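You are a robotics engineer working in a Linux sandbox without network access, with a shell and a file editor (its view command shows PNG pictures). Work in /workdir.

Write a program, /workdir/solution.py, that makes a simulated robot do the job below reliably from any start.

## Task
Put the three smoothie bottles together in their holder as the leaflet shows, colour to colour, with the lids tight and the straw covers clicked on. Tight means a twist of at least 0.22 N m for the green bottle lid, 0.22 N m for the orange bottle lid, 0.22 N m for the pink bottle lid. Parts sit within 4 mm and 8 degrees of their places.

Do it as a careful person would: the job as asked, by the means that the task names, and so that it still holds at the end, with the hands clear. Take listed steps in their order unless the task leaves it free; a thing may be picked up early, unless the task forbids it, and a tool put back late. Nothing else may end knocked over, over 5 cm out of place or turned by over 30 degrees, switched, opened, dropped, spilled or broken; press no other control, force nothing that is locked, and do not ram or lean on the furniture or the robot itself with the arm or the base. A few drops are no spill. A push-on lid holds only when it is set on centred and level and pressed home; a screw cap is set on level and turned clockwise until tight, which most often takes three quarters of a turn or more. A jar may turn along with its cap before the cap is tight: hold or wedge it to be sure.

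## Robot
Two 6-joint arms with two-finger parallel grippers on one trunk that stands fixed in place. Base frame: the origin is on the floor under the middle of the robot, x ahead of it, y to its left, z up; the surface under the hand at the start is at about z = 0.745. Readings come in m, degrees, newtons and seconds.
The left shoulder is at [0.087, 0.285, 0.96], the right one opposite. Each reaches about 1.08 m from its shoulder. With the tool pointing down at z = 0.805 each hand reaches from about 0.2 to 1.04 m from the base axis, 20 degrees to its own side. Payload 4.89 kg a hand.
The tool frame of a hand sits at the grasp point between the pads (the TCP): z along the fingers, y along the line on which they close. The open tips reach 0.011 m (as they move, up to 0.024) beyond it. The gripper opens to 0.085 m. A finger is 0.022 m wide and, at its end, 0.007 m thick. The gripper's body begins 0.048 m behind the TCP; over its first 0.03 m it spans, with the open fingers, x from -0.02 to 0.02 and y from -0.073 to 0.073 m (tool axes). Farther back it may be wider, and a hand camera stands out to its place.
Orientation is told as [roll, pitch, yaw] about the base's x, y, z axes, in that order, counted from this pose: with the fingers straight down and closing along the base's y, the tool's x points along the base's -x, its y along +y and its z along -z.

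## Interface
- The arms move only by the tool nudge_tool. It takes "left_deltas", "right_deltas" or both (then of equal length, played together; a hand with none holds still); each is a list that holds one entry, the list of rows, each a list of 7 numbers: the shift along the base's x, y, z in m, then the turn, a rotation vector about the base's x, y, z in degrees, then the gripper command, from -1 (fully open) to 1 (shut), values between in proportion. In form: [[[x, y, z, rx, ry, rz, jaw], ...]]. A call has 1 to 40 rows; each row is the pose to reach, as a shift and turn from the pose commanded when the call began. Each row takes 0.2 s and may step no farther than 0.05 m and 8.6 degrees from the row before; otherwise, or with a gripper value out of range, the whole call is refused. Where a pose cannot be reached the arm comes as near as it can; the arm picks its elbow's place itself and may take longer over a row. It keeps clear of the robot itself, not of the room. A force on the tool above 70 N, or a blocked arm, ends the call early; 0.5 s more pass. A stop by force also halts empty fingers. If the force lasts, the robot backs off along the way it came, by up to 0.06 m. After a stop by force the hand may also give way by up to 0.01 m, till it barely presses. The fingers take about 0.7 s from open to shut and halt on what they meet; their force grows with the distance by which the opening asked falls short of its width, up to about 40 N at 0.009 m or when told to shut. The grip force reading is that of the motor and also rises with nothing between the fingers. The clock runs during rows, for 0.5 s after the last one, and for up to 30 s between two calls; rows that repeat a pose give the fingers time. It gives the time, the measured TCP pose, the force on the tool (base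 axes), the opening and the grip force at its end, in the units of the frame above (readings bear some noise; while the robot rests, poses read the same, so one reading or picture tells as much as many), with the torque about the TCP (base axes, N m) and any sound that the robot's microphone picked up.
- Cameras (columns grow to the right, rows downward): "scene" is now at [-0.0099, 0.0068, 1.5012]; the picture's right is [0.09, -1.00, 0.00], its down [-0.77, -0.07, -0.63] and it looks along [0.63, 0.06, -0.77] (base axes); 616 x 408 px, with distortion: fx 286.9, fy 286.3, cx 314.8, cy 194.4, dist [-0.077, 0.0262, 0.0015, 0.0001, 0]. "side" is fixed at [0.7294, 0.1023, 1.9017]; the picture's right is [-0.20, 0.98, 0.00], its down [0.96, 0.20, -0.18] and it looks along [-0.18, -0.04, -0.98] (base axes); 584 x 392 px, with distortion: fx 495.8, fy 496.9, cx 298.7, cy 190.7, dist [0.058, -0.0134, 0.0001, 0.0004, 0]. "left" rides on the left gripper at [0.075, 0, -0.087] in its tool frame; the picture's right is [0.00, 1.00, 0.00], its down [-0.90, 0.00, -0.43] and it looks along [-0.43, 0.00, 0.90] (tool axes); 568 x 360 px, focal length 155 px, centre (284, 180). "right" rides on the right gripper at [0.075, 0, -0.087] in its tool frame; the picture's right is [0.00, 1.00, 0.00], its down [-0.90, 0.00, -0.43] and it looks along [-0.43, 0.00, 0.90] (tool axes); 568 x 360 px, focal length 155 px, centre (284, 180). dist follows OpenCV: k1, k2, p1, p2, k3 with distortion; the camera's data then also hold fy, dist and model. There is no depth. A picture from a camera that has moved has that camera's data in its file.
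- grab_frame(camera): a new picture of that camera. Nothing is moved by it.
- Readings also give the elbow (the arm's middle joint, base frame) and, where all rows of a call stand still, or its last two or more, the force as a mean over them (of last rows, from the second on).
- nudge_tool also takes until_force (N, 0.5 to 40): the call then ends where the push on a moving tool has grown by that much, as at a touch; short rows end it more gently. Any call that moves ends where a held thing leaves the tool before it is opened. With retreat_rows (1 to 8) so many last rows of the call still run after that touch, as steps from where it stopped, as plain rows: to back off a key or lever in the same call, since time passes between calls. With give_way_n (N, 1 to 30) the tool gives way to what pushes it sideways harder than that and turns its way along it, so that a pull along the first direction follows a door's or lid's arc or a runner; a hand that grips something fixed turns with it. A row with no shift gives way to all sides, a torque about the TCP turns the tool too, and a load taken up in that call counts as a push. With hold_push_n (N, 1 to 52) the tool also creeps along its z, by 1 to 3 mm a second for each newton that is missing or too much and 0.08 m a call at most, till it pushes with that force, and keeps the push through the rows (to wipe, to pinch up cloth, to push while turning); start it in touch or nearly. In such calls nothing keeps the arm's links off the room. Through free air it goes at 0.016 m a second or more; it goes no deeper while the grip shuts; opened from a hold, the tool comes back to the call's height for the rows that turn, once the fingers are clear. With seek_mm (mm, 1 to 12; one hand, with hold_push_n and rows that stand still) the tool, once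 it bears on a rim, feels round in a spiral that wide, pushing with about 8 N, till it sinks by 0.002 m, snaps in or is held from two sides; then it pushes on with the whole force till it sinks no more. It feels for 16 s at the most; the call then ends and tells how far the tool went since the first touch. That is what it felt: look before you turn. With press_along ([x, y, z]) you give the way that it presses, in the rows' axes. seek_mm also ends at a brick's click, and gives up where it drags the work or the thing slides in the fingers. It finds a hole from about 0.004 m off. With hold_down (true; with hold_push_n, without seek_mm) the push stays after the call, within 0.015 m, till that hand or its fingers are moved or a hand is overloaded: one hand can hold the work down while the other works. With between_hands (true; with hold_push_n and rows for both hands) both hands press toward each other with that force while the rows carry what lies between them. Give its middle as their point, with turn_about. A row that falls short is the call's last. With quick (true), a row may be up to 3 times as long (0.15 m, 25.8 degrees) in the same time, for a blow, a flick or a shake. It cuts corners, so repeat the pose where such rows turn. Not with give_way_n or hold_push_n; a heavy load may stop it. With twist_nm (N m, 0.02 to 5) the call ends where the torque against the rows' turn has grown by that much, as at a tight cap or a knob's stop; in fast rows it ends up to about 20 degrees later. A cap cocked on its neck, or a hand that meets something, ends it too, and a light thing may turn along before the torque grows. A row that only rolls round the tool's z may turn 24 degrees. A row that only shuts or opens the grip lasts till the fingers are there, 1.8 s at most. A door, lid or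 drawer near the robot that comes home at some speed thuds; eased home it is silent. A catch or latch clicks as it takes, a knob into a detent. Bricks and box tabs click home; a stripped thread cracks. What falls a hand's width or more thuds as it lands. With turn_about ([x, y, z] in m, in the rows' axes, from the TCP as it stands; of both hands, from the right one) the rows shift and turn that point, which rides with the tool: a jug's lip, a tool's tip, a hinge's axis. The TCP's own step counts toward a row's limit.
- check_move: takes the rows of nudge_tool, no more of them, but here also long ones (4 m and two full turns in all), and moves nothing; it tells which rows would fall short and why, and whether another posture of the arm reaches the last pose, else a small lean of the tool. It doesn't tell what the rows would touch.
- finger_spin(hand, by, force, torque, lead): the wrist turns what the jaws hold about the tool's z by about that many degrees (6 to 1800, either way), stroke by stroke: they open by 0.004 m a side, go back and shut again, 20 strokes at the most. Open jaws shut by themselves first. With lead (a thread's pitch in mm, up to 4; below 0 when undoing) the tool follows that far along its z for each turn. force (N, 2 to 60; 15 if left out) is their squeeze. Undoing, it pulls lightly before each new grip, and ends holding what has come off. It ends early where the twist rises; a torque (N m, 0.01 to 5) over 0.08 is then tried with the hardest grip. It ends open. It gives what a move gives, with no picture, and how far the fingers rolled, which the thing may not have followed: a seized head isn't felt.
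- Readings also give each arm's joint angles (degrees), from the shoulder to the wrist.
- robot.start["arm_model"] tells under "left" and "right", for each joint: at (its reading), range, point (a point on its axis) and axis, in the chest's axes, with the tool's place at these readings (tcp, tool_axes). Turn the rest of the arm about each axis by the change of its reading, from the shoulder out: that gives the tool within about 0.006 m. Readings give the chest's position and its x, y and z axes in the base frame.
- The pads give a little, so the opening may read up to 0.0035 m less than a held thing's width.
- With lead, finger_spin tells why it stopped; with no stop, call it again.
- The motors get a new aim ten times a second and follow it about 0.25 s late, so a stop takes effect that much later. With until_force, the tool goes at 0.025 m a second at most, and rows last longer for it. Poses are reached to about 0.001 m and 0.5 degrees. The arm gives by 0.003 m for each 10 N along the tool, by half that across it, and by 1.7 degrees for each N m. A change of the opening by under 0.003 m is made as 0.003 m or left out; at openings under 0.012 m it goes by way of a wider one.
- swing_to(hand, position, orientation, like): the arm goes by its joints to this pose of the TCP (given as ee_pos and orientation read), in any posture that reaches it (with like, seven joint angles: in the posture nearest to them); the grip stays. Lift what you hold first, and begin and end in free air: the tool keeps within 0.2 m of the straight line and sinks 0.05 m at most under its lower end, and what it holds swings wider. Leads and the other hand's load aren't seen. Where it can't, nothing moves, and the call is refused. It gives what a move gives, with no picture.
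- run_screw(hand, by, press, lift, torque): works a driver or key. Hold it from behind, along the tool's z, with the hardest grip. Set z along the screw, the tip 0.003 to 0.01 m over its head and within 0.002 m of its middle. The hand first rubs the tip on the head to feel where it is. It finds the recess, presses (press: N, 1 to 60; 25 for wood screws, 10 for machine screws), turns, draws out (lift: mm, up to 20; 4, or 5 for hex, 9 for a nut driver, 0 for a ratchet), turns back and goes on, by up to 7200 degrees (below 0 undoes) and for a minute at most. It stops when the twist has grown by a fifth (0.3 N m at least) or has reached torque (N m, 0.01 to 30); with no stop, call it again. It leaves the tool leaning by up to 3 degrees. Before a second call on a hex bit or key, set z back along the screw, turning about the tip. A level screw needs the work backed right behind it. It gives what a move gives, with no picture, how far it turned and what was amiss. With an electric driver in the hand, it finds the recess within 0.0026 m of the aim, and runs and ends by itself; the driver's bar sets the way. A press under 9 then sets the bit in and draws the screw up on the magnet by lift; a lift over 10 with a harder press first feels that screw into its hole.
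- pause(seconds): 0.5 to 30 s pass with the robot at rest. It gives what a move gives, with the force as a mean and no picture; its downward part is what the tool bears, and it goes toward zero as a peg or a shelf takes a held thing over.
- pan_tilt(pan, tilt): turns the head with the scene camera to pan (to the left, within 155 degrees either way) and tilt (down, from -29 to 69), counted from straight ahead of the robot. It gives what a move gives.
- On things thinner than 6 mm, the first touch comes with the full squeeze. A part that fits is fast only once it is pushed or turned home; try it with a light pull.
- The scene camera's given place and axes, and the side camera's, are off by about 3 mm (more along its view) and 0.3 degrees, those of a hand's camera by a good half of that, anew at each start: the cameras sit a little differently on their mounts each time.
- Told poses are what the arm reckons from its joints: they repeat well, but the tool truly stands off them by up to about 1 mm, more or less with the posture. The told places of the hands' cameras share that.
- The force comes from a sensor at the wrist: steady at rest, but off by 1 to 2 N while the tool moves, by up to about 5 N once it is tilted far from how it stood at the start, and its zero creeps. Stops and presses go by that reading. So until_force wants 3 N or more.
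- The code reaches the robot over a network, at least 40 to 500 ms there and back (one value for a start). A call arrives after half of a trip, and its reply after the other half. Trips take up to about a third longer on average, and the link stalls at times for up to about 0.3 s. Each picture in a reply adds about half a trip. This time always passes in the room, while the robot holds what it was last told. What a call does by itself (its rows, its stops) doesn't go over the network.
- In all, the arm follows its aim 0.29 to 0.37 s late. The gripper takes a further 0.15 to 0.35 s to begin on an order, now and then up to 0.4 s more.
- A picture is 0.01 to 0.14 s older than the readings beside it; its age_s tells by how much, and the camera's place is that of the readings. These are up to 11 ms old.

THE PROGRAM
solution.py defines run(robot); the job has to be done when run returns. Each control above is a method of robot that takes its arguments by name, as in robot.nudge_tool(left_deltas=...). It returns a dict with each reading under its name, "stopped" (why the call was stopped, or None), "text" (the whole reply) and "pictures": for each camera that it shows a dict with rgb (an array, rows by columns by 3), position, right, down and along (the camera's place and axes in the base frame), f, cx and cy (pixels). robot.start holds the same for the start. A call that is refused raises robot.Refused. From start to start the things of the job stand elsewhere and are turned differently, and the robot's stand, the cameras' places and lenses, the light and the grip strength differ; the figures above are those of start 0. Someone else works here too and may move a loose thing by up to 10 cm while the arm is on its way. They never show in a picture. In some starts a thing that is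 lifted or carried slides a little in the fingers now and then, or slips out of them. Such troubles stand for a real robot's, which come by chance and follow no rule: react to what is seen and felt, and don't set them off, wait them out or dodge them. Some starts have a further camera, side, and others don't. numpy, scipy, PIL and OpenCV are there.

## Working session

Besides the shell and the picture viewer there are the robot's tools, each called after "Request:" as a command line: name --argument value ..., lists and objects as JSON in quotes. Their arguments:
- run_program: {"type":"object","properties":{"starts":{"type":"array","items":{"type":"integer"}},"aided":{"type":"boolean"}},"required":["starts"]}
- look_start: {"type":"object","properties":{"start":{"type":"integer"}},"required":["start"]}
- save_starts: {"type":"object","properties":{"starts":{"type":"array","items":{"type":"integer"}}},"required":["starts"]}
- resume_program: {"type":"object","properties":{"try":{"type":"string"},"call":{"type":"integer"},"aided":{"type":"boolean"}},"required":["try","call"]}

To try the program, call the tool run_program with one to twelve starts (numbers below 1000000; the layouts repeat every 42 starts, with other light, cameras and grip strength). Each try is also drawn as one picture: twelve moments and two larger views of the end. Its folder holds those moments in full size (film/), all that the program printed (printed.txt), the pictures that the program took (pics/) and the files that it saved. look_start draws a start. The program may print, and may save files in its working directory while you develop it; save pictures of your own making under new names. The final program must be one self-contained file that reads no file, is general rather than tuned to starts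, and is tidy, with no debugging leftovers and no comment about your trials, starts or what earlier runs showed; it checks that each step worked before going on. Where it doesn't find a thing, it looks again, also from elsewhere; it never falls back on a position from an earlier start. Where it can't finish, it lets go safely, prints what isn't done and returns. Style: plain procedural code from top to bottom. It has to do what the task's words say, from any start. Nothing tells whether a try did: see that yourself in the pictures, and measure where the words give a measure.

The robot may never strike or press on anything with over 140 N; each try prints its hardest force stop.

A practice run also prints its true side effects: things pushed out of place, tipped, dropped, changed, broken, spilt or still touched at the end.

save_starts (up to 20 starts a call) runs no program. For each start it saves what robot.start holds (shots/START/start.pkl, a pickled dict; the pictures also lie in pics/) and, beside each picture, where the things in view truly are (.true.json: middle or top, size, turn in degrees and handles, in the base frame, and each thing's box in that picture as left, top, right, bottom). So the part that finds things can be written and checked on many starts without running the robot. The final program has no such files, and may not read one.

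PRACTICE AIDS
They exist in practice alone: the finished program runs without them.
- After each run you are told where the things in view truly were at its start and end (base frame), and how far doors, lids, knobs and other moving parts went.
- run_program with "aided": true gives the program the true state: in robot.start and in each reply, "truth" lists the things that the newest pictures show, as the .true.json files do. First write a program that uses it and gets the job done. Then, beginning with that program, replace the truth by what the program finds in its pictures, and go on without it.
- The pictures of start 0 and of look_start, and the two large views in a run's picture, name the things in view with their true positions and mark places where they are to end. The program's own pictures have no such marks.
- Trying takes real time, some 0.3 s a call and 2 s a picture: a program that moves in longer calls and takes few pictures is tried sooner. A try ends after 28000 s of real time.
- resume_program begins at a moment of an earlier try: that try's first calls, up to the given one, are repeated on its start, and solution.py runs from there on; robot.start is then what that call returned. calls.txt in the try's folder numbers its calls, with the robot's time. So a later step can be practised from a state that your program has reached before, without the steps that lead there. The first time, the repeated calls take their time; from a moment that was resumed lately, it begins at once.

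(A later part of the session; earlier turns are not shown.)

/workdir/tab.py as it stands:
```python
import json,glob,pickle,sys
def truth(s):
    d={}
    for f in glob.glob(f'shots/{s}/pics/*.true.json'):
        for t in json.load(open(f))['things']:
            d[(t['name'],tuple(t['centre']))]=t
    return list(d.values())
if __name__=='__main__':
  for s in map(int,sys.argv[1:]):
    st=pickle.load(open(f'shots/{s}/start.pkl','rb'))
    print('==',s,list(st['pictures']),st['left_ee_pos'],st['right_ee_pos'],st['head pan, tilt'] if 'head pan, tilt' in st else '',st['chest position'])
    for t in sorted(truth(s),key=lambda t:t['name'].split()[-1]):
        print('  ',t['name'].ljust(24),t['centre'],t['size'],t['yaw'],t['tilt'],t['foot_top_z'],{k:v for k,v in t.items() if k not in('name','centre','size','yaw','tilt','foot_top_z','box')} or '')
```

```bash
cd /workdir; python3 -c "
import cv2,numpy as np
for k in range(0,44,6):
    ims=[]
    for s in range(k,k+6):
        im=cv2.imread(f'shots/{min(s,43)}/pics/000_scene.png')
        im=cv2.resize(im[40:300,70:550],None,fx=1.9,fy=1.9,interpolation=cv2.INTER_CUBIC)
        cv2.putText(im,str(s),(10,30),0,1,(0,0,255),2)
        ims.append(im)
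    cv2.imwrite(f'v/m{k}.jpg',np.vstack([np.hstack(ims[i:i+2]) for i in (0,2,4)]))
"
python3 - <<'E'
from tab import *
import numpy as np, collections
A=collections.defaultdict(list)
for s in range(44):
    T=truth(s)
    st=pickle.load(open(f'shots/{s}/start.pkl','rb'))
    h=[t for t in T if t['name']=='bottle holder']
    stw=[t for t in T if t['name']=='steel straw']
    print(s,len(T),list(st['pictures'])[3:],h and (h[0]['centre'],h[0]['yaw']),np.mean([t['centre'] for t in stw],0).round(3), 'bott',[t['tilt'] for t in T if 'smoothie' in t['name']],'ins',[t['tilt'] for t in T if 'insert' in t['name']],'lid',[t['tilt'] for t in T if 'lid' in t['name']],'cov',[t['tilt'] for t in T if 'cover' in t['name']], set(t['name'] for t in T if t['name'].split()[-1] not in('bottle','insert','lid','cover','straw','holder')) or '')
    for t in T: A[t['name']].append(t['centre'])
for k,v in A.items(): print(k,np.min(v,0),np.max(v,0))
E
```

```text
0 16 ['side'] ([0.561, 0.02, 0.784], -90.0) [0.706 0.02  0.841] bott [0, 90, 0] ins [0, 79, 0] lid [0, 17, 0] cov [90, 90, 90] 
1 16 ['side'] ([0.561, 0.12, 0.784], -90.0) [0.706 0.12  0.841] bott [0, 90, 90] ins [79, 0, 0] lid [0, 0, 0] cov [90, 90, 90] 
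2 16 ['side'] ([0.561, -0.08, 0.784], -90.0) [ 0.706 -0.08   0.841] bott [0, 0, 90] ins [0, 79, 0] lid [0, 17, 0] cov [90, 90, 90] 
3 16 ['side'] [] [0.556 0.07  0.841] bott [0, 0, 90] ins [0, 79, 0] lid [0, 22, 0] cov [90, 90, 90] {'bottle leaflet'}
4 16 ['side'] ([0.461, 0.07, 0.784], -90.0) [0.606 0.07  0.841] bott [0, 0, 0] ins [0, 79, 0] lid [0, 16, 16] cov [90, 90, 90] 
5 16 ['side'] ([0.461, -0.03, 0.784], -90.0) [ 0.606 -0.03   0.841] bott [0, 0, 0] ins [0, 79, 0] lid [0, 0, 0] cov [90, 90, 89] 
6 16 ['side'] ([0.561, -0.03, 0.784], -90.0) [ 0.706 -0.03   0.841] bott [0, 0, 0] ins [24, 0, 0] lid [0, 25, 21] cov [90, 90, 90] 
7 16 ['side'] [] [0.706 0.02  0.841] bott [0, 90, 0] ins [79, 0, 0] lid [0, 16, 0] cov [90, 90, 90] {'green towel'}
8 16 ['side'] [] [0.606 0.07  0.841] bott [0, 0, 90] ins [0, 79, 0] lid [24, 0, 0] cov [90, 90, 89] {'bottle leaflet'}
9 16 ['side'] [] [0.606 0.02  0.841] bott [0, 0, 90] ins [0, 26, 79] lid [0, 16, 19] cov [90, 90, 90] {'bottle leaflet'}
10 16 ['side'] [] [0.556 0.02  0.841] bott [0, 0, 0] ins [0, 0, 0] lid [21, 23, 0] cov [90, 90, 90] {'bottle leaflet'}
11 16 ['side'] [] [ 0.606 -0.03   0.841] bott [0, 0, 0] ins [0, 0, 0] lid [0, 17, 0] cov [90, 90, 89] {'cork board'}
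12 16 ['side'] ([0.511, 0.02, 0.784], -90.0) [0.656 0.02  0.841] bott [0, 0, 90] ins [0, 0, 0] lid [0, 18, 0] cov [90, 90, 90] 
13 16 ['side'] ([0.611, -0.03, 0.784], -90.0) [ 0.756 -0.03   0.841] bott [0, 0, 0] ins [0, 26, 0] lid [0, 18, 0] cov [90, 90, 89] 
14 16 ['side'] ([0.511, -0.03, 0.784], -90.0) [ 0.656 -0.03   0.841] bott [0, 0, 90] ins [0, 0, 0] lid [17, 15, 0] cov [90, 90, 90] 
15 16 ['side'] ([0.511, 0.02, 0.784], -90.0) [0.656 0.02  0.841] bott [0, 0, 0] ins [0, 0, 0] lid [0, 17, 0] cov [91, 90, 90] 
16 16 ['side'] ([0.461, 0.02, 0.784], -90.0) [0.606 0.02  0.841] bott [0, 0, 90] ins [0, 0, 0] lid [0, 21, 0] cov [111, 90, 89] 
17 16 ['side'] ([0.411, 0.02, 0.784], -90.0) [0.556 0.02  0.841] bott [0, 0, 90] ins [0, 0, 28] lid [0, 0, 0] cov [90, 90, 90] 
18 16 ['side'] [] [0.556 0.02  0.841] bott [0, 0, 0] ins [0, 79, 0] lid [0, 16, 0] cov [89, 90, 90] {'bottle leaflet'}
19 16 ['side'] ([0.561, 0.02, 0.784], -90.0) [0.706 0.02  0.841] bott [0, 0, 90] ins [0, 0, 0] lid [0, 17, 0] cov [89, 90, 90] 
20 16 ['side'] ([0.461, 0.02, 0.784], -90.0) [0.606 0.02  0.841] bott [0, 0, 90] ins [79, 0, 0] lid [0, 0, 23] cov [90, 90, 90] 
21 16 ['side'] ([0.511, -0.03, 0.784], -90.0) [ 0.656 -0.03   0.841] bott [0, 0, 0] ins [0, 0, 79] lid [0, 0, 0] cov [90, 90, 89] 
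22 16 ['side'] [] [0.556 0.07  0.841] bott [0, 0, 0] ins [79, 0, 0] lid [0, 0, 17] cov [90, 90, 90] {'bottle leaflet'}
23 16 ['side'] [] [0.656 0.07  0.841] bott [0, 0, 90] ins [0, 0, 0] lid [0, 19, 0] cov [90, 90, 90] {'bottle leaflet'}
24 16 ['side'] [] [ 0.656 -0.08   0.841] bott [0, 0, 90] ins [26, 0, 0] lid [18, 24, 18] cov [90, 90, 90] {'bottle leaflet'}
25 16 ['side'] ([0.561, 0.07, 0.784], -90.0) [0.706 0.07  0.841] bott [0, 90, 90] ins [0, 0, 0] lid [0, 0, 24] cov [90, 90, 90] 
26 16 ['side'] [] [ 0.656 -0.03   0.841] bott [0, 0, 0] ins [0, 79, 0] lid [25, 0, 18] cov [90, 90, 90] {'bottle leaflet'}
27 16 ['side'] ([0.461, -0.08, 0.784], -90.0) [ 0.606 -0.08   0.841] bott [0, 0, 0] ins [79, 0, 0] lid [0, 19, 0] cov [90, 90, 90] 
28 16 ['side'] ([0.561, 0.02, 0.784], -90.0) [0.706 0.02  0.841] bott [0, 0, 0] ins [0, 0, 0] lid [0, 18, 0] cov [90, 90, 90] 
29 16 ['side'] [] [0.556 0.02  0.841] bott [0, 90, 0] ins [0, 0, 0] lid [19, 0, 0] cov [90, 90, 88] {'bottle leaflet'}
30 16 ['side'] ([0.561, 0.07, 0.784], -90.0) [0.706 0.07  0.841] bott [0, 0, 0] ins [0, 0, 0] lid [0, 18, 0] cov [90, 90, 90] 
31 16 ['side'] ([0.611, -0.08, 0.784], -90.0) [ 0.756 -0.08   0.841] bott [0, 0, 90] ins [0, 0, 0] lid [0, 16, 0] cov [91, 90, 90] 
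32 16 ['side'] ([0.511, 0.02, 0.784], -90.0) [0.656 0.02  0.841] bott [0, 0, 0] ins [0, 0, 0] lid [0, 18, 0] cov [90, 90, 90] 
33 16 ['side'] ([0.561, -0.03, 0.784], -90.0) [ 0.706 -0.03   0.841] bott [0, 0, 90] ins [0, 79, 0] lid [16, 16, 0] cov [90, 90, 91] 
34 16 ['side'] ([0.461, 0.07, 0.784], -90.0) [0.606 0.07  0.841] bott [0, 0, 0] ins [0, 0, 0] lid [0, 0, 0] cov [90, 90, 90] 
35 16 ['side'] ([0.461, 0.07, 0.784], -90.0) [0.606 0.07  0.841] bott [0, 90, 90] ins [25, 0, 0] lid [0, 18, 15] cov [90, 90, 90] 
36 16 ['side'] ([0.561, 0.07, 0.784], -90.0) [0.706 0.07  0.841] bott [0, 0, 0] ins [0, 0, 0] lid [0, 0, 0] cov [90, 90, 90] 
37 16 ['side'] ([0.561, -0.03, 0.784], -90.0) [ 0.706 -0.03   0.841] bott [0, 0, 0] ins [27, 79, 0] lid [0, 0, 0] cov [90, 90, 90] 
38 16 ['side'] ([0.461, 0.07, 0.784], -90.0) [0.606 0.07  0.841] bott [0, 0, 0] ins [0, 0, 0] lid [0, 17, 16] cov [90, 89, 90] 
39 16 ['side'] ([0.611, 0.12, 0.784], -90.0) [0.756 0.12  0.841] bott [0, 0, 0] ins [0, 79, 0] lid [22, 0, 0] cov [90, 90, 90] 
40 16 ['side'] ([0.561, 0.07, 0.784], -90.0) [0.706 0.07  0.841] bott [0, 90, 0] ins [0, 0, 0] lid [0, 0, 0] cov [90, 90, 90] 
41 16 ['side'] ([0.561, 0.02, 0.784], -90.0) [0.706 0.02  0.841] bott [0, 0, 90] ins [0, 0, 0] lid [16, 0, 0] cov [90, 90, 90] 
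42 16 ['side'] ([0.561, 0.02, 0.784], -90.0) [0.706 0.02  0.841] bott [0, 90, 0] ins [0, 79, 0] lid [0, 17, 0] cov [90, 90, 90] 
43 16 ['side'] ([0.561, 0.12, 0.784], -90.0) [0.706 0.12  0.841] bott [0, 90, 90] ins [79, 0, 0] lid [0, 0, 0] cov [90, 90, 90] 
green smoothie bottle [ 0.373 -0.12   0.819] [0.756 0.27  0.819]
strainer insert [0.277 0.14  0.76 ] [0.849 0.522 0.772]
steel straw [ 0.556 -0.135  0.841] [0.756 0.175 0.841]
orange smoothie bottle [0.375 0.158 0.772] [0.866 0.542 0.819]
pink smoothie bottle [0.328 0.19  0.772] [0.849 0.599 0.819]
green bottle lid [ 0.35  -0.489  0.763] [ 0.75  -0.185  0.775]
green straw cover [ 0.253 -0.486  0.758] [ 0.748 -0.171  0.771]
orange bottle lid [ 0.274 -0.319  0.769] [0.633 0.153 0.775]
orange straw cover [ 0.315 -0.235  0.77 ] [0.802 0.254 0.771]
pink bottle lid [ 0.276 -0.405  0.769] [0.779 0.101 0.775]
pink straw cover [ 0.586 -0.371  0.758] [ 0.841 -0.075  0.771]
bottle holder [ 0.411 -0.08   0.784] [0.611 0.12  0.784]
bottle leaflet [ 0.74  -0.108  0.878] [0.862 0.17  0.878]
green towel [ 0.861 -0.518  0.766] [ 0.861 -0.518  0.766]
cork board [ 0.506 -0.03   0.773] [ 0.506 -0.03   0.773]
```

View /workdir/v/m0.jpg

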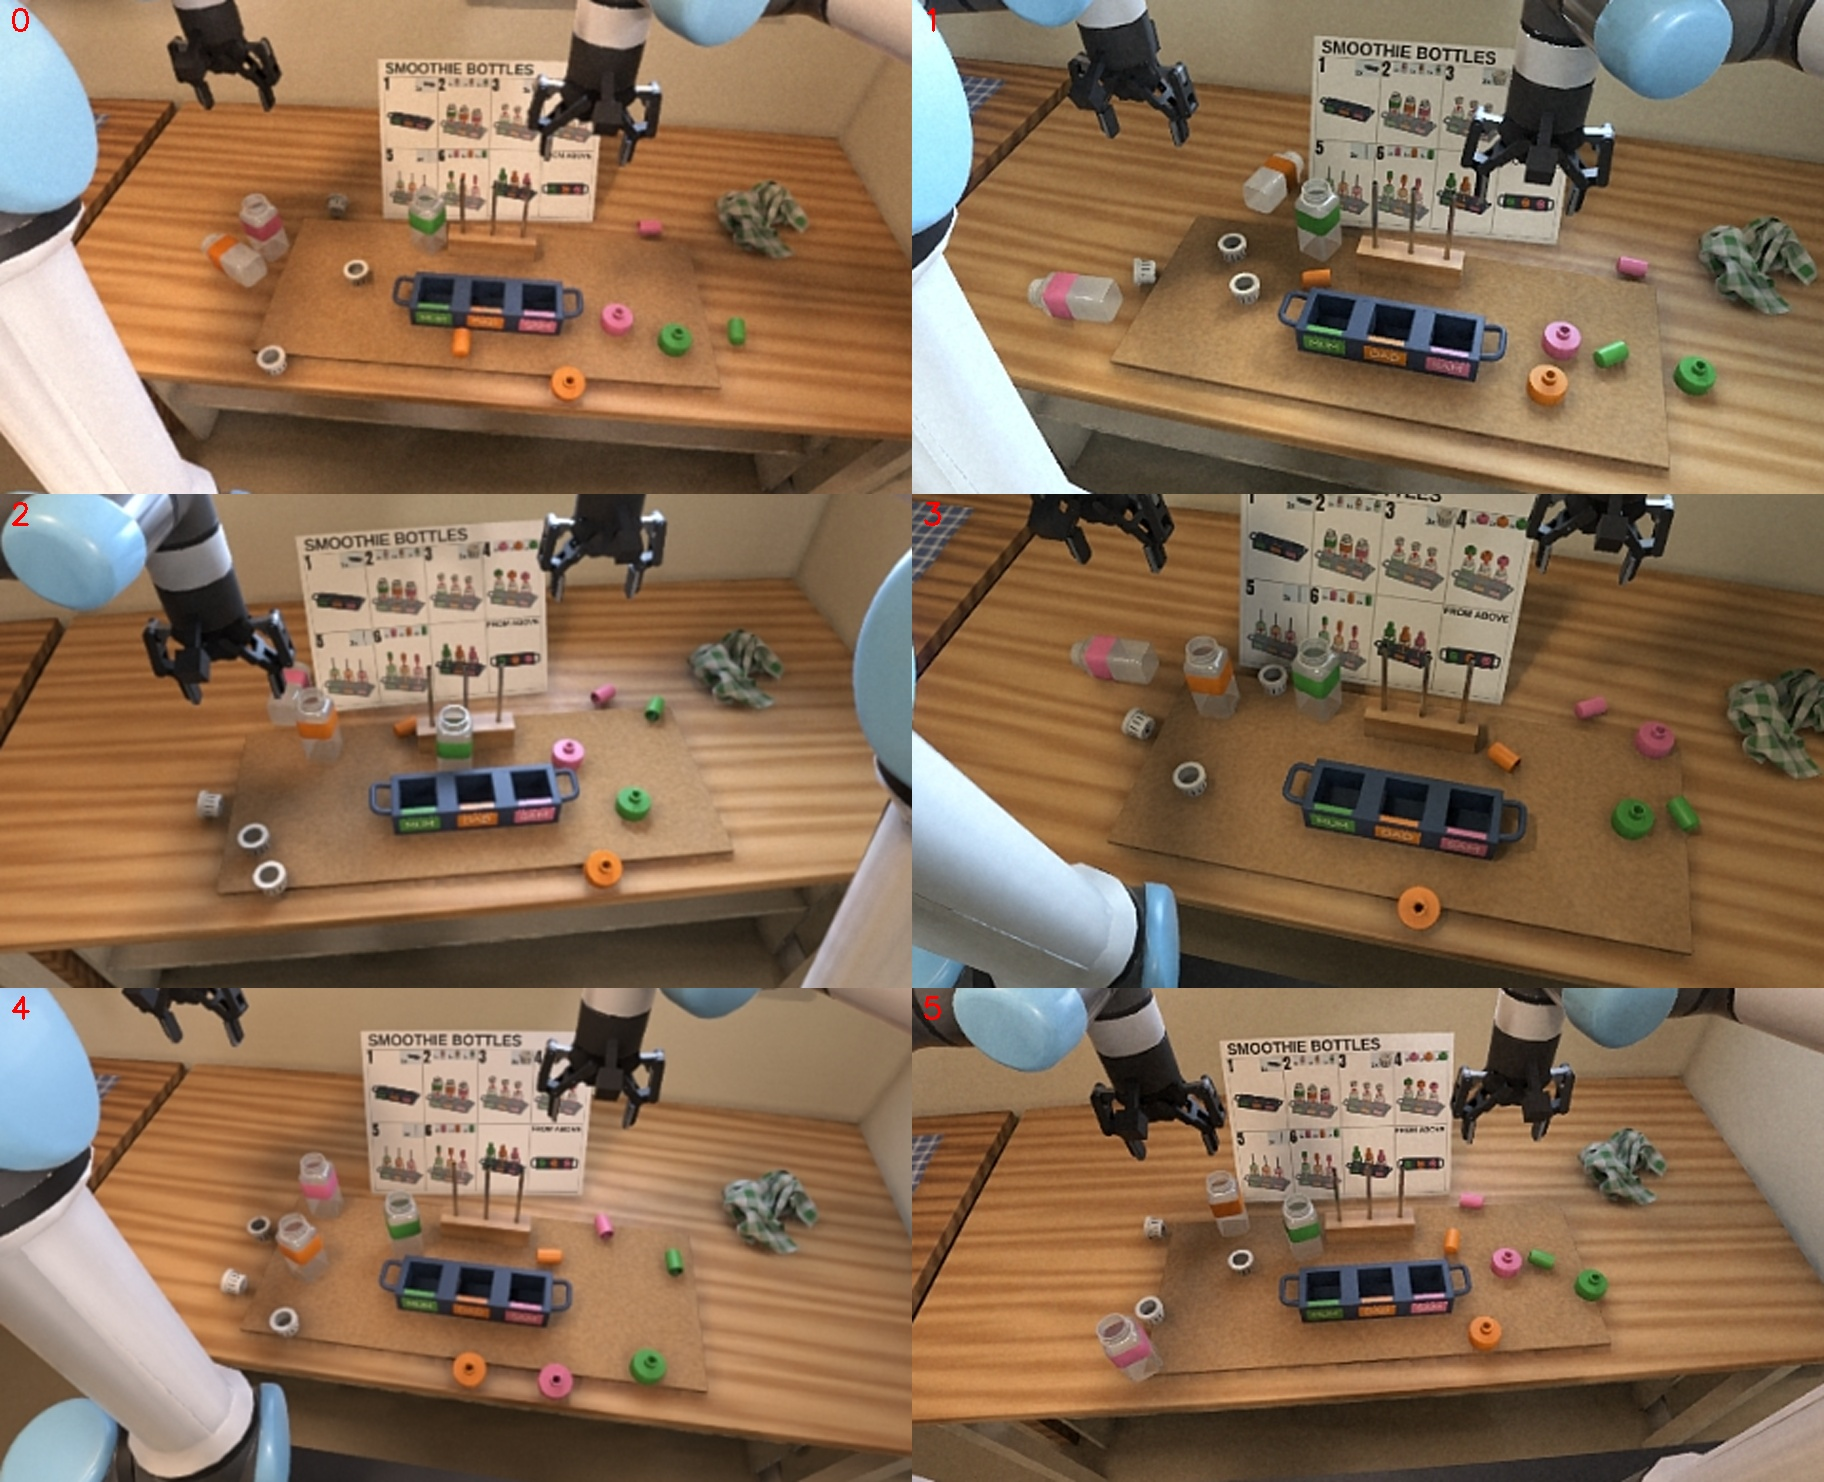

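View /workdir/v/m6.jpg

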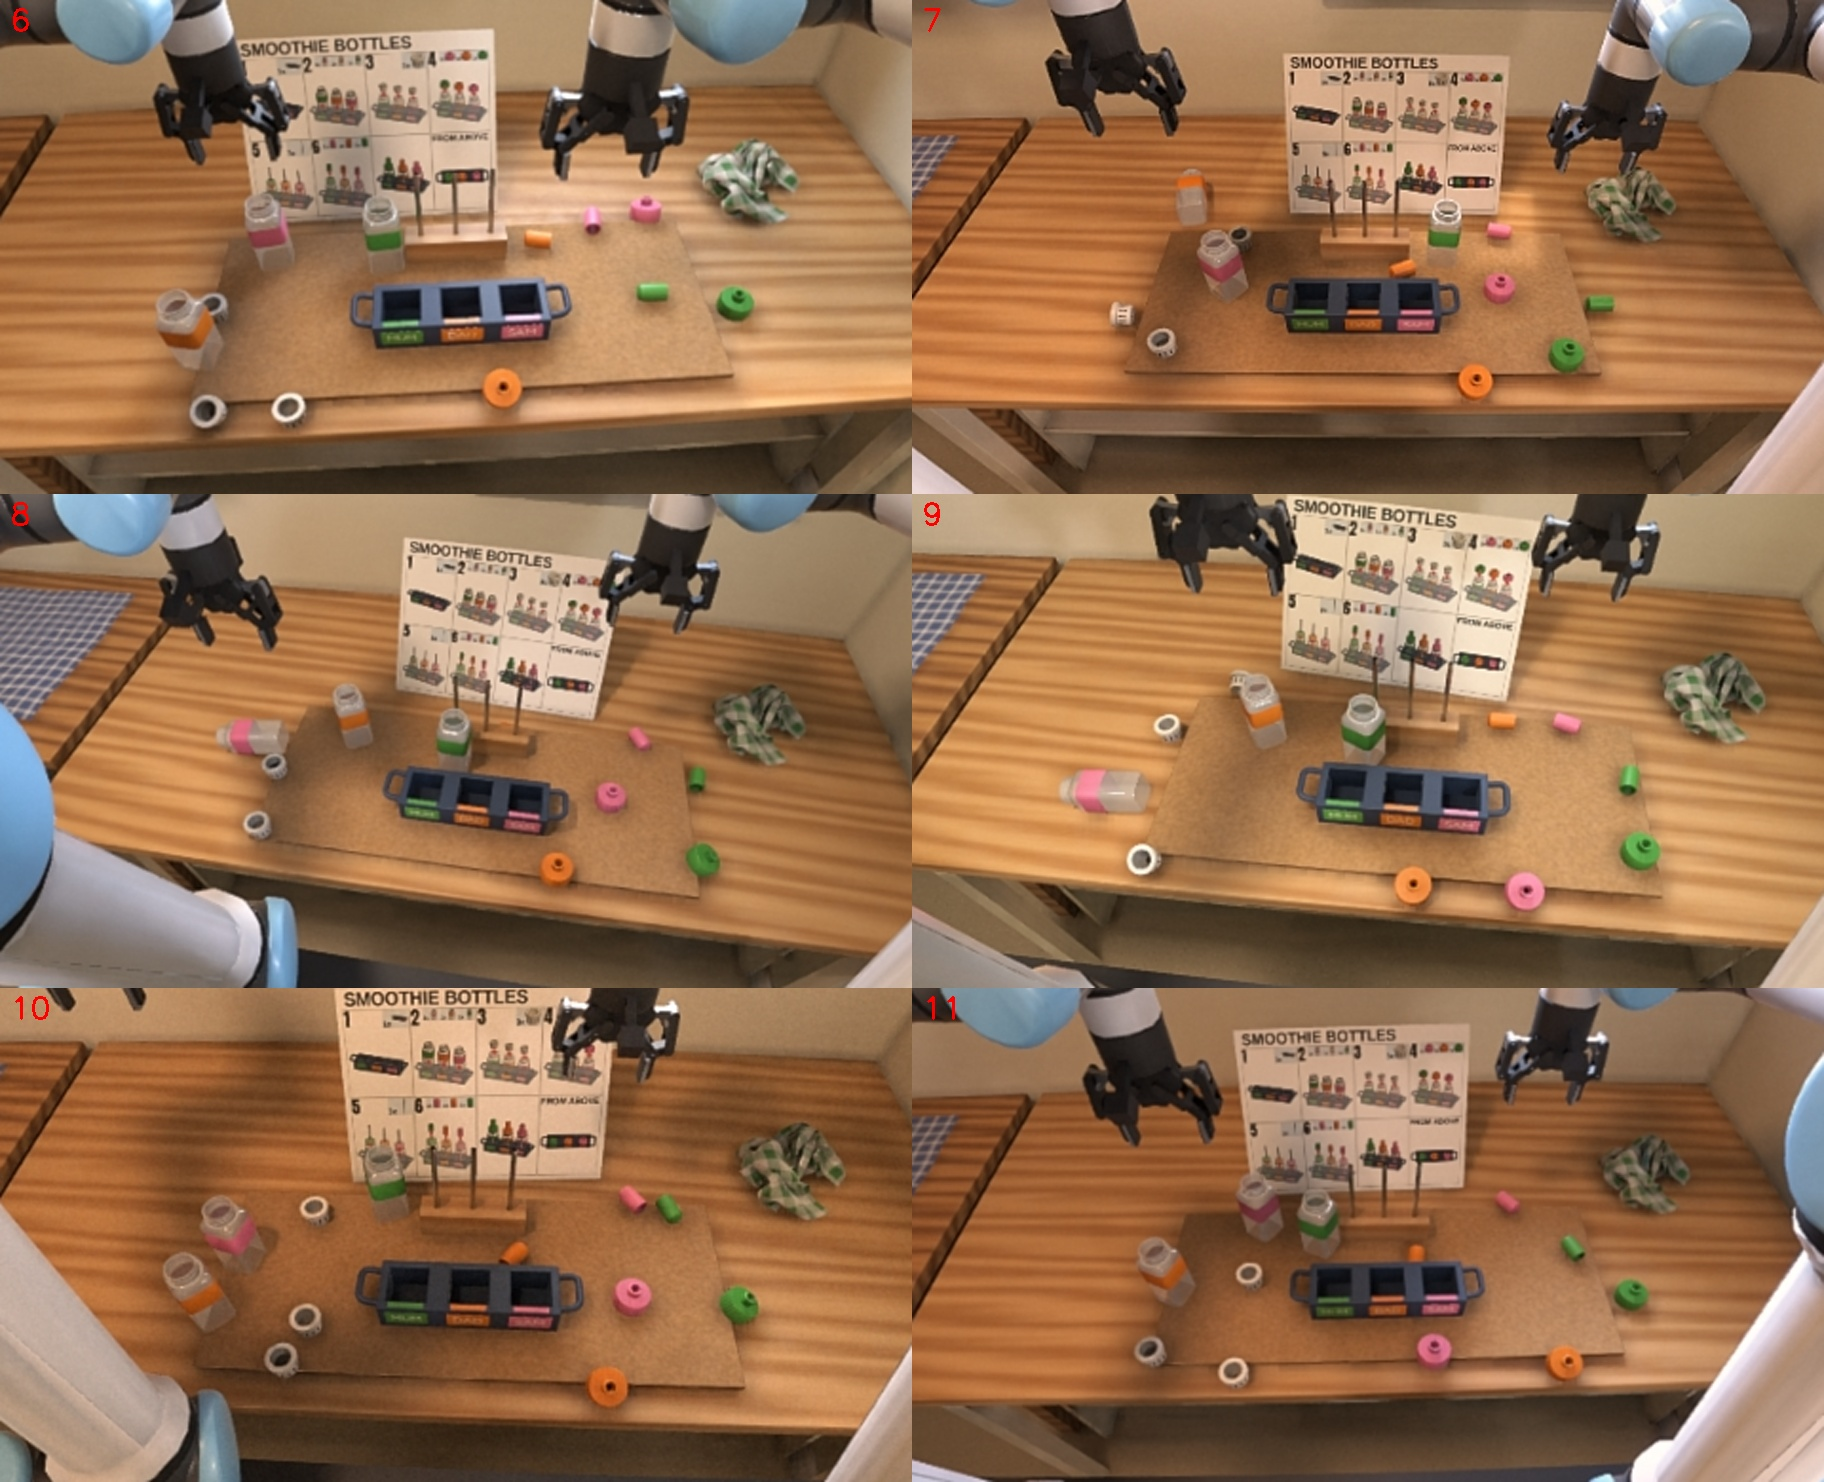

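Request:
look_start --start 16

```text
t: 0.0
left_ee_pos: [0.5506, 0.3566, 1.0714]
left_orientation: [0.0, 0.0, 0.0]
left_ft_force: [0.0, 0.0, 0.0]
left_ft_torque: [0.0, 0.0, 0.0]
left_opening: 0.0852
left_grasp_force: 0.1
left_joint angles: [-8.4, -1.2, 0.0, 101.8, 100.5, 90.0, -8.4]
left_elbow: [0.0519, 0.4119, 1.3849]
right_ee_pos: [0.5976, -0.1138, 1.0317]
right_orientation: [-0.1, 0.0, 0.2]
right_ft_force: [0.0, 0.0, 0.0]
right_ft_torque: [0.0, 0.0, 0.0]
right_opening: 0.0852
right_grasp_force: 0.1
right_joint angles: [17.2, 16.9, 0.0, 86.8, 103.6, 90.1, 17.0]
right_elbow: [0.1761, -0.377, 1.3669]
chest position: [0.0001, 0.0001, 0.96]
chest axes: [[1.0, 0.0, 0.0], [0.0, 1.0, 0.0], [0.0, 0.0, 1.0]]
head pan, tilt: [6.5, 55.5]
pictures: runs/004_start16/pics/000_scene.png, runs/004_start16/pics/000_right.png, runs/004_start16/pics/000_left.png, runs/004_start16/pics/000_side.png
```

View /workdir/runs/004_start16/pics/000_scene.png

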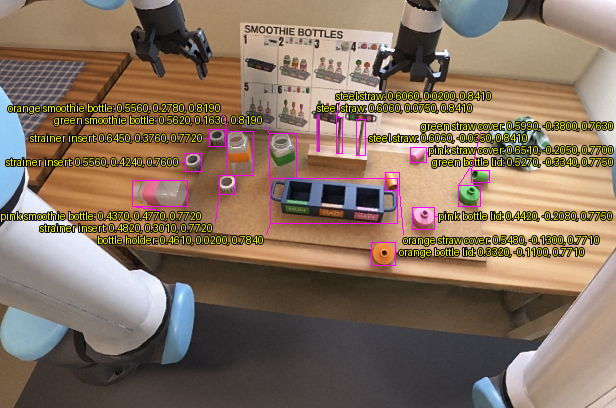

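```bash
cd /workdir; ls -R runs | head -30; python3 tab.py 16 35 25 7
```

```text
runs:
004_start16

runs/004_start16:
pics

runs/004_start16/pics:
000_left.json
000_left.png
000_right.json
000_right.png
000_scene.json
000_scene.png
000_side.json
000_side.png
== 16 ['scene', 'right', 'left', 'side'] [0.5506, 0.3566, 1.0714] [0.5976, -0.1138, 1.0317] [6.5, 55.5] [0.0001, 0.0001, 0.96]
   green smoothie bottle    [0.562, 0.163, 0.819] [0.054, 0.054, 0.124] -144.0 0 [0.757, 0.881] 
   orange smoothie bottle   [0.556, 0.278, 0.819] [0.054, 0.054, 0.124] -80.0 0 [0.757, 0.881] 
   pink smoothie bottle     [0.437, 0.477, 0.772] [0.054, 0.054, 0.124] -176.0 90 [0.745, 0.799] 
   green straw cover        [0.599, -0.38, 0.763] [0.027, 0.027, 0.044] -121.0 111 [0.74, 0.787] 
   orange straw cover       [0.548, -0.13, 0.771] [0.027, 0.027, 0.044] -74.0 90 [0.755, 0.786] 
   pink straw cover         [0.651, -0.205, 0.77] [0.027, 0.027, 0.044] 50.0 89 [0.754, 0.787] 
   bottle holder            [0.461, 0.02, 0.784] [0.32, 0.08, 0.054] -90.0 0 [0.757, 0.81] 
   strainer insert          [0.645, 0.376, 0.772] [0.042, 0.042, 0.03] 4.0 0 [0.757, 0.787] 
   strainer insert          [0.556, 0.424, 0.76] [0.042, 0.042, 0.03] -112.0 0 [0.745, 0.775] 
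   strainer insert          [0.482, 0.301, 0.772] [0.042, 0.042, 0.03] -110.0 0 [0.757, 0.787] 
   green bottle lid         [0.527, -0.334, 0.775] [0.052, 0.052, 0.036] -3.0 0 [0.757, 0.793] 
   orange bottle lid        [0.332, -0.11, 0.771] [0.052, 0.052, 0.036] 120.0 21 [0.741, 0.801] 
   pink bottle lid          [0.442, -0.208, 0.775] [0.052, 0.052, 0.036] 76.0 0 [0.757, 0.793] 
   steel straw              [0.606, 0.075, 0.841] [0.008, 0.008, 0.168] -90.0 0 [0.757, 0.925] 
   steel straw              [0.606, 0.02, 0.841] [0.008, 0.008, 0.168] -90.0 0 [0.757, 0.925] 
   steel straw              [0.606, -0.035, 0.841] [0.008, 0.008, 0.168] -90.0 0 [0.757, 0.925] 
== 35 ['scene', 'right', 'left', 'side'] [0.5937, 0.4375, 1.0169] [0.5572, -0.0592, 1.0942] [4.2, 54.2] [0.0001, -0.0, 0.96]
   green smoothie bottle    [0.606, 0.225, 0.819] [0.054, 0.054, 0.124] -85.0 0 [0.757, 0.881] 
   orange smoothie bottle   [0.57, 0.542, 0.772] [0.054, 0.054, 0.124] 3.0 90 [0.745, 0.799] 
   pink smoothie bottle     [0.747, 0.377, 0.772] [0.054, 0.054, 0.124] -94.0 90 [0.745, 0.799] 
   green straw cover        [0.616, -0.273, 0.77] [0.027, 0.027, 0.044] 3.0 90 [0.757, 0.784] 
   orange straw cover       [0.383, 0.067, 0.77] [0.027, 0.027, 0.044] -69.0 90 [0.757, 0.784] 
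   pink straw cover         [0.641, -0.125, 0.77] [0.027, 0.027, 0.044] -35.0 90 [0.757, 0.784] 
   bottle holder            [0.461, 0.07, 0.784] [0.32, 0.08, 0.054] -90.0 0 [0.757, 0.81] 
   strainer insert          [0.328, 0.362, 0.765] [0.042, 0.042, 0.03] -143.0 25 [0.739, 0.791] 
   strainer insert          [0.49, 0.312, 0.772] [0.042, 0.042, 0.03] -64.0 0 [0.757, 0.787] 
   strainer insert          [0.404, 0.424, 0.772] [0.042, 0.042, 0.03] 33.0 0 [0.757, 0.787] 
   green bottle lid         [0.443, -0.343, 0.763] [0.052, 0.052, 0.036] 162.0 0 [0.745, 0.781] 
   orange bottle lid        [0.327, 0.153, 0.77] [0.052, 0.052, 0.036] -37.0 18 [0.742, 0.798] 
   pink bottle lid          [0.691, -0.266, 0.769] [0.052, 0.052, 0.036] 70.0 15 [0.743, 0.795] 
   steel straw              [0.606, 0.125, 0.841] [0.008, 0.008, 0.168] -90.0 0 [0.757, 0.925] 
   steel straw              [0.606, 0.07, 0.841] [0.008, 0.008, 0.168] -90.0 0 [0.757, 0.925] 
   steel straw              [0.606, 0.015, 0.841] [0.008, 0.008, 0.168] -90.0 0 [0.757, 0.925] 
== 25 ['scene', 'right', 'left', 'side'] [0.5136, 0.5139, 1.097] [0.5577, -0.046, 1.0918] [9.9, 50.7] [-0.0001, -0.0, 0.9601]
   green smoothie bottle    [0.71, 0.194, 0.819] [0.054, 0.054, 0.124] 61.0 0 [0.757, 0.881] 
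   orange smoothie bottle   [0.46, 0.54, 0.772] [0.054, 0.054, 0.124] -168.0 90 [0.745, 0.799] 
   pink smoothie bottle     [0.628, 0.542, 0.772] [0.054, 0.054, 0.124] 9.0 90 [0.745, 0.799] 
   green straw cover        [0.576, -0.348, 0.758] [0.027, 0.027, 0.044] -124.0 90 [0.742, 0.775] 
   orange straw cover       [0.643, 0.169, 0.77] [0.027, 0.027, 0.044] 5.0 90 [0.757, 0.784] 
   pink straw cover         [0.711, -0.122, 0.77] [0.027, 0.027, 0.044] -40.0 90 [0.757, 0.784] 
   bottle holder            [0.561, 0.07, 0.784] [0.32, 0.08, 0.054] -90.0 0 [0.757, 0.81] 
   strainer insert          [0.453, 0.348, 0.772] [0.042, 0.042, 0.03] 132.0 0 [0.757, 0.787] 
   strainer insert          [0.57, 0.475, 0.76] [0.042, 0.042, 0.03] -78.0 0 [0.745, 0.775] 
   strainer insert          [0.62, 0.294, 0.772] [0.042, 0.042, 0.03] -166.0 0 [0.757, 0.787] 
   green bottle lid         [0.477, -0.201, 0.775] [0.052, 0.052, 0.036] 43.0 0 [0.757, 0.793] 
   orange bottle lid        [0.633, -0.162, 0.775] [0.052, 0.052, 0.036] 20.0 0 [0.757, 0.793] 
   pink bottle lid          [0.435, -0.08, 0.772] [0.052, 0.052, 0.036] -58.0 24 [0.741, 0.803] 
   steel straw              [0.706, 0.125, 0.841] [0.008, 0.008, 0.168] -90.0 0 [0.757, 0.925] 
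   steel straw              [0.706, 0.07, 0.841] [0.008, 0.008, 0.168] -90.0 0 [0.757, 0.925] 
   steel straw              [0.706, 0.015, 0.841] [0.008, 0.008, 0.168] -90.0 0 [0.757, 0.925] 
== 7 ['scene', 'right', 'left', 'side'] [0.5754, 0.3004, 1.118] [0.6237, -0.3072, 1.0263] [0.0, 50.2] [-0.0001, -0.0002, 0.9599]
   green smoothie bottle    [0.694, -0.12, 0.819] [0.054, 0.054, 0.124] 86.0 0 [0.757, 0.881] 
   orange smoothie bottle   [0.853, 0.374, 0.772] [0.054, 0.054, 0.124] 102.0 90 [0.745, 0.799] 
   pink smoothie bottle     [0.616, 0.258, 0.819] [0.054, 0.054, 0.124] 141.0 0 [0.757, 0.881] 
   green straw cover        [0.586, -0.389, 0.758] [0.027, 0.027, 0.044] 90.0 90 [0.745, 0.772] 
   orange straw cover       [0.651, -0.046, 0.77] [0.027, 0.027, 0.044] 48.0 90 [0.757, 0.784] 
   pink straw cover         [0.752, -0.235, 0.77] [0.027, 0.027, 0.044] -31.0 90 [0.757, 0.784] 
   strainer insert          [0.553, 0.428, 0.764] [0.042, 0.042, 0.03] -7.0 79 [0.732, 0.796] 
   strainer insert          [0.725, 0.253, 0.772] [0.042, 0.042, 0.03] -27.0 0 [0.757, 0.787] 
   strainer insert          [0.487, 0.34, 0.772] [0.042, 0.042, 0.03] 83.0 0 [0.757, 0.787] 
   green bottle lid         [0.472, -0.303, 0.775] [0.052, 0.052, 0.036] 142.0 0 [0.757, 0.793] 
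   orange bottle lid        [0.424, -0.152, 0.769] [0.052, 0.052, 0.036] -92.0 16 [0.745, 0.794] 
   pink bottle lid          [0.611, -0.215, 0.775] [0.052, 0.052, 0.036] -90.0 0 [0.757, 0.793] 
   steel straw              [0.706, 0.075, 0.841] [0.008, 0.008, 0.168] -90.0 0 [0.757, 0.925] 
   steel straw              [0.706, 0.02, 0.841] [0.008, 0.008, 0.168] -90.0 0 [0.757, 0.925] 
   steel straw              [0.706, -0.035, 0.841] [0.008, 0.008, 0.168] -90.0 0 [0.757, 0.925] Traceback (most recent call last):
  File "/workdir/tab.py", line 13, in <module>
    print('  ',t['name'].ljust(24),t['centre'],t['size'],t['yaw'],t['tilt'],t['foot_top_z'],{k:v for k,v in t.items() if k not in('name','centre','size','yaw','tilt','foot_top_z','box')} or '')
                                               ~^^^^^^^^
KeyError: 'size'
```

```bash
cd /workdir; cat > base0.py <<'E'
import numpy as np, cv2, pickle, time
from scipy.spatial.transform import Rotation as Rot
R0=np.diag([-1.,1,-1])
class S: pass
def rv(v): return Rot.from_rotvec(v,degrees=True).as_matrix()
def Rz(a): return rv([0,0,a])
def Ry(a): return rv([0,a,0])
def Rx(a): return rv([a,0,0])
def init(robot):
    S.robot=robot; S.r=robot.start; S.jaw={'left':-1,'right':-1}
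def pose(h):
    return np.array(S.r[h+'_ee_pos']), Rot.from_euler('xyz',S.r[h+'_orientation'],degrees=True).as_matrix()@R0
def jaw_of(w): return float(np.clip(1-2*w/0.085,-1,1))
def move(h,p=None,R=None,jaw=None,step=0.04,astep=8,hold=1,**kw):
    p0,Ra=pose(h)
    p=p0 if p is None else np.array(p,float); R=Ra if R is None else R
    if jaw is not None: S.jaw[h]=jaw
    d=p-p0; w=Rot.from_matrix(R@Ra.T).as_rotvec(degrees=True)
    n=int(max(1,np.ceil(np.linalg.norm(d)/step),np.ceil(np.linalg.norm(w)/astep)))
    rows=[[*map(float,d*(i+1)/n),*map(float,w*(i+1)/n),S.jaw[h]] for i in range(n)]
    rows+=[rows[-1]]*hold
    assert len(rows)<=40
    t=time.time()
    S.r=S.robot.nudge_tool(**{h+'_deltas':[rows]},**kw)
    p1,R1=pose(h)
    print('move',h,p.round(4),'err',((p1-p)*1000).round(1),round(np.degrees(Rot.from_matrix(R1@R.T).magnitude()),1),'F',S.r[h+'_ft_force'],'T',S.r[h+'_ft_torque'],'op',S.r[h+'_opening'],S.r[h+'_grasp_force'],S.r['stopped'],S.r[h+'_joint angles'],'t',S.r['t'],round(time.time()-t,1),list(S.r.get('pictures',{})))
    return S.r
def grab(c,name=None):
    t=time.time()
    r=S.robot.grab_frame(camera=c)
    if name: pickle.dump((r,S.r),open(name+'.pkl','wb'))
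    print('grab',c,name,round(time.time()-t,1))
    return r
E
cat base0.py > solution.py; cat >> solution.py <<'E'
def run(robot):
    init(robot)
    T=robot.start['truth']
    print(T)
    r=move('right',[0.62,-0.02,1.05],Ry(-40)@R0)
    print(r['text']); print(r.keys())
    r=grab('right','leaf0'); print(r['text']); print(r.keys())
    move('right',[0.80,-0.03,1.02],Ry(-35)@R0); grab('right','leaf1')
    move('right',[0.80,0.12,1.02],Ry(-35)@R0); grab('right','leaf2')
    move('right',[0.6,0.02,1.02],R0)
    move('right',[0.58,0.02,0.87],R0); grab('right','holder')
    move('right',[0.556,-0.199,0.87],R0); 
    move('right',[0.556,-0.199,0.82],R0); grab('right','lid0')
    move('right',[0.62,-0.199,0.82],R0); grab('right','lid1')
    move('right',[0.556,-0.406,0.85],R0); 
    move('right',[0.556,-0.406,0.79],R0); grab('right','cov0')
    move('right',[0.556,-0.406,0.79],Rz(180-10)@R0); grab('right','cov1')
    move('right',[0.556,-0.406,1.0],R0)
    move('left',[0.613,0.255,0.95],R0)
    move('left',[0.613,0.255,0.81],R0); grab('left','ins0')
    move('left',[0.66,0.255,0.81],R0); grab('left','ins1')
    move('left',[0.66,0.255,0.95],R0)
    move('left',[0.8,0.339,0.95],R0)
    move('left',[0.8,0.339,0.80],Rz(-90)@R0); grab('left','ins2')
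    move('left',[0.8,0.339,0.95],R0)
    move('left',[0.682,0.442,0.95],R0)
    move('left',[0.682,0.442,0.90],R0); grab('left','bot0')
    move('left',[0.633,0.496,0.90],R0); grab('left','bot1')
    move('left',[0.715,0.139,1.0],R0)
    move('left',[0.715,0.139,0.96],R0); grab('left','bot2')
E
```

```text
(no output)
```

Request:
run_program --starts '[0]' --aided true

```text
start 0: the program ran to its end; ended at 61 s after 38 calls; force stops 0; side effects: none; picture: runs/005_start0/film.png
truly, at the start (base frame, m): green smoothie bottle middle [0.715, 0.139, 0.819], turned -27.0 degrees; strainer insert middle [0.613, 0.255, 0.772], turned -133.0 degrees; steel straw middle [0.706, 0.075, 0.841], turned -90.0 degrees; orange smoothie bottle middle [0.633, 0.496, 0.772], turned -31.0 degrees; strainer insert middle [0.8, 0.339, 0.764], turned -120.0 degrees; steel straw middle [0.706, 0.02, 0.841], turned -90.0 degrees; pink smoothie bottle middle [0.682, 0.442, 0.807], turned -116.0 degrees; strainer insert middle [0.427, 0.354, 0.76], turned 51.0 degrees; steel straw middle [0.706, -0.035, 0.841], turned -90.0 degrees; green bottle lid middle [0.523, -0.292, 0.775], turned 10.0 degrees; green straw cover middle [0.556, -0.406, 0.759], turned -100.0 degrees; orange bottle lid middle [0.426, -0.114, 0.77], turned 31.0 degrees; orange straw cover middle [0.482, 0.056, 0.77], turned 151.0 degrees; pink bottle lid middle [0.556, -0.199, 0.775], turned -35.0 degrees; pink straw cover middle [0.801, -0.289, 0.758], turned -84.0 degrees; bottle holder middle [0.561, 0.02, 0.784], turned -90.0 degrees
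truly, at the end (base frame, m): green smoothie bottle middle [0.715, 0.139, 0.819], turned -27.0 degrees; strainer insert middle [0.613, 0.255, 0.772], turned -133.0 degrees; steel straw middle [0.706, 0.075, 0.841], turned -90.0 degrees; orange smoothie bottle middle [0.633, 0.496, 0.772], turned -31.0 degrees; strainer insert middle [0.8, 0.339, 0.764], turned -120.0 degrees; steel straw middle [0.706, 0.02, 0.841], turned -90.0 degrees; pink smoothie bottle middle [0.682, 0.442, 0.807], turned -116.0 degrees; strainer insert middle [0.427, 0.354, 0.76], turned 51.0 degrees; steel straw middle [0.706, -0.035, 0.841], turned -90.0 degrees; green bottle lid middle [0.523, -0.292, 0.775], turned 10.0 degrees; green straw cover middle [0.556, -0.406, 0.759], turned -100.0 degrees; orange bottle lid middle [0.426, -0.114, 0.77], turned 31.0 degrees; orange straw cover middle [0.482, 0.056, 0.77], turned 151.0 degrees; pink bottle lid middle [0.556, -0.199, 0.775], turned -35.0 degrees; pink straw cover middle [0.801, -0.289, 0.758], turned -84.0 degrees; bottle leaflet middle [0.897, 0.039, 0.878], turned -86.0 degrees
.9] 8.4 F [-0.1, 0.0, 0.3] T [-0.02, -0.01, 0.0] op 0.0853 0.1 None [-13.7, 21.7, 0.0, 123.8, 145.2, 90.1, -175.3] t 27.2 5.3 []
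grab right cov1 1.2
move right [ 0.556 -0.406  1.   ] err [0.6 0.5 0.2] 0.2 F [0.9, 0.4, 0.0] T [-0.08, 0.13, 0.0] op 0.0853 0.1 None [-13.9, 1.7, 0.0, 109.6, 111.5, 90.2, -13.9] t 32.9 4.6 []
move left [0.613 0.255 0.95 ] err [-1.   0.3 -0.3] 0.1 F [0.3, -0.2, 0.2] T [0.04, 0.07, -0.01] op 0.0853 0.0 None [3.2, 15.2, 0.0, 101.9, 117.1, 90.1, 3.3] t 35.2 3.0 []
move left [0.613 0.255 0.81 ] err [ 0.9 -0.3 -0.1] 0.1 F [0.1, -0.2, 0.5] T [0.03, 0.02, -0.01] op 0.0853 0.0 None [3.2, 27.2, 0.0, 109.7, 136.9, 90.0, 3.3] t 37.1 1.8 []
grab left ins0 1.0
move left [0.66  0.255 0.81 ] err [-0.2  0.4  0.3] 0.1 F [0.0, -0.2, -0.3] T [0.03, 0.0, 0.0] op 0.0853 0.0 None [2.9, 31.6, 0.0, 101.8, 133.4, 90.0, 3.0] t 39.0 1.2 []
grab left ins1 1.3
move left [0.66  0.255 0.95 ] err [-0.4 -0.4  0.4] 0.4 F [0.1, -0.3, -0.6] T [0.04, 0.02, -0.01] op 0.0853 0.0 None [3.0, 20.9, 0.0, 93.9, 114.8, 90.0, 2.6] t 41.2 1.8 []
move left [0.8   0.339 0.95 ] err [ 0.8  0.4 -0.3] 0.2 F [-0.4, -0.8, -0.3] T [0.1, -0.06, 0.0] op 0.0853 0.1 None [-4.2, 37.1, 0.0, 68.7, 105.7, 89.9, -4.1] t 43.3 2.1 []
move left [0.8   0.339 0.8  ] err [ 0.1 -0.1  0.1] 0.2 F [-0.2, -0.1, 0.0] T [0.01, -0.01, 0.0] op 0.0853 0.0 None [-4.1, 45.7, 0.0, 77.5, 123.2, 90.0, -94.3] t 46.8 3.5 []
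grab left ins2 1.3
move left [0.8   0.339 0.95 ] err [-0.3 -0.6  0.2] 0.4 F [-0.1, -0.6, -0.8] T [0.09, 0.0, -0.02] op 0.0853 0.0 None [-4.0, 36.7, 0.0, 69.4, 106.5, 90.3, -3.9] t 50.7 2.8 []
move left [0.682 0.442 0.95 ] err [-0.2  0.8 -0.6] 0.3 F [0.1, -0.8, -0.7] T [0.12, 0.0, 0.03] op 0.0853 0.0 None [-14.6, 21.1, 0.0, 93.8, 114.7, 89.8, -14.5] t 52.5 1.9 []
move left [0.682 0.442 0.9  ] err [-0.1 -0.5  0.2] 0.3 F [-0.4, -0.7, 0.0] T [0.11, -0.04, 0.03] op 0.0853 0.1 None [-14.5, 24.2, 0.0, 97.3, 121.2, 89.8, -14.4] t 54.0 1.8 []
grab left bot0 1.1
move left [0.633 0.496 0.9  ] err [0.2 0.  0.1] 0.4 F [0.5, -0.6, 0.0] T [0.07, 0.06, -0.02] op 0.0853 0.0 None [-20.9, 18.8, 0.0, 105.4, 124.6, 90.2, -20.8] t 55.9 1.6 []
grab left bot1 1.0
move left [0.715 0.139 1.   ] err [-0.1 -0.4 -0.8] 0.5 F [-0.2, -0.3, -0.3] T [0.05, -0.01, -0.01] op 0.0853 0.0 None [12.4, 30.9, 0.0, 71.3, 101.9, 90.1, 12.0] t 59.5 3.6 []
move left [0.715 0.139 0.96 ] err [0.1 0.3 0.5] 0.4 F [0.1, -0.4, 0.2] T [0.05, 0.02, -0.01] op 0.0853 0.0 None [12.3, 32.0, 0.0, 75.7, 108.0, 89.7, 12.3] t 60.8 2.1 []
grab left bot2 1.1
```

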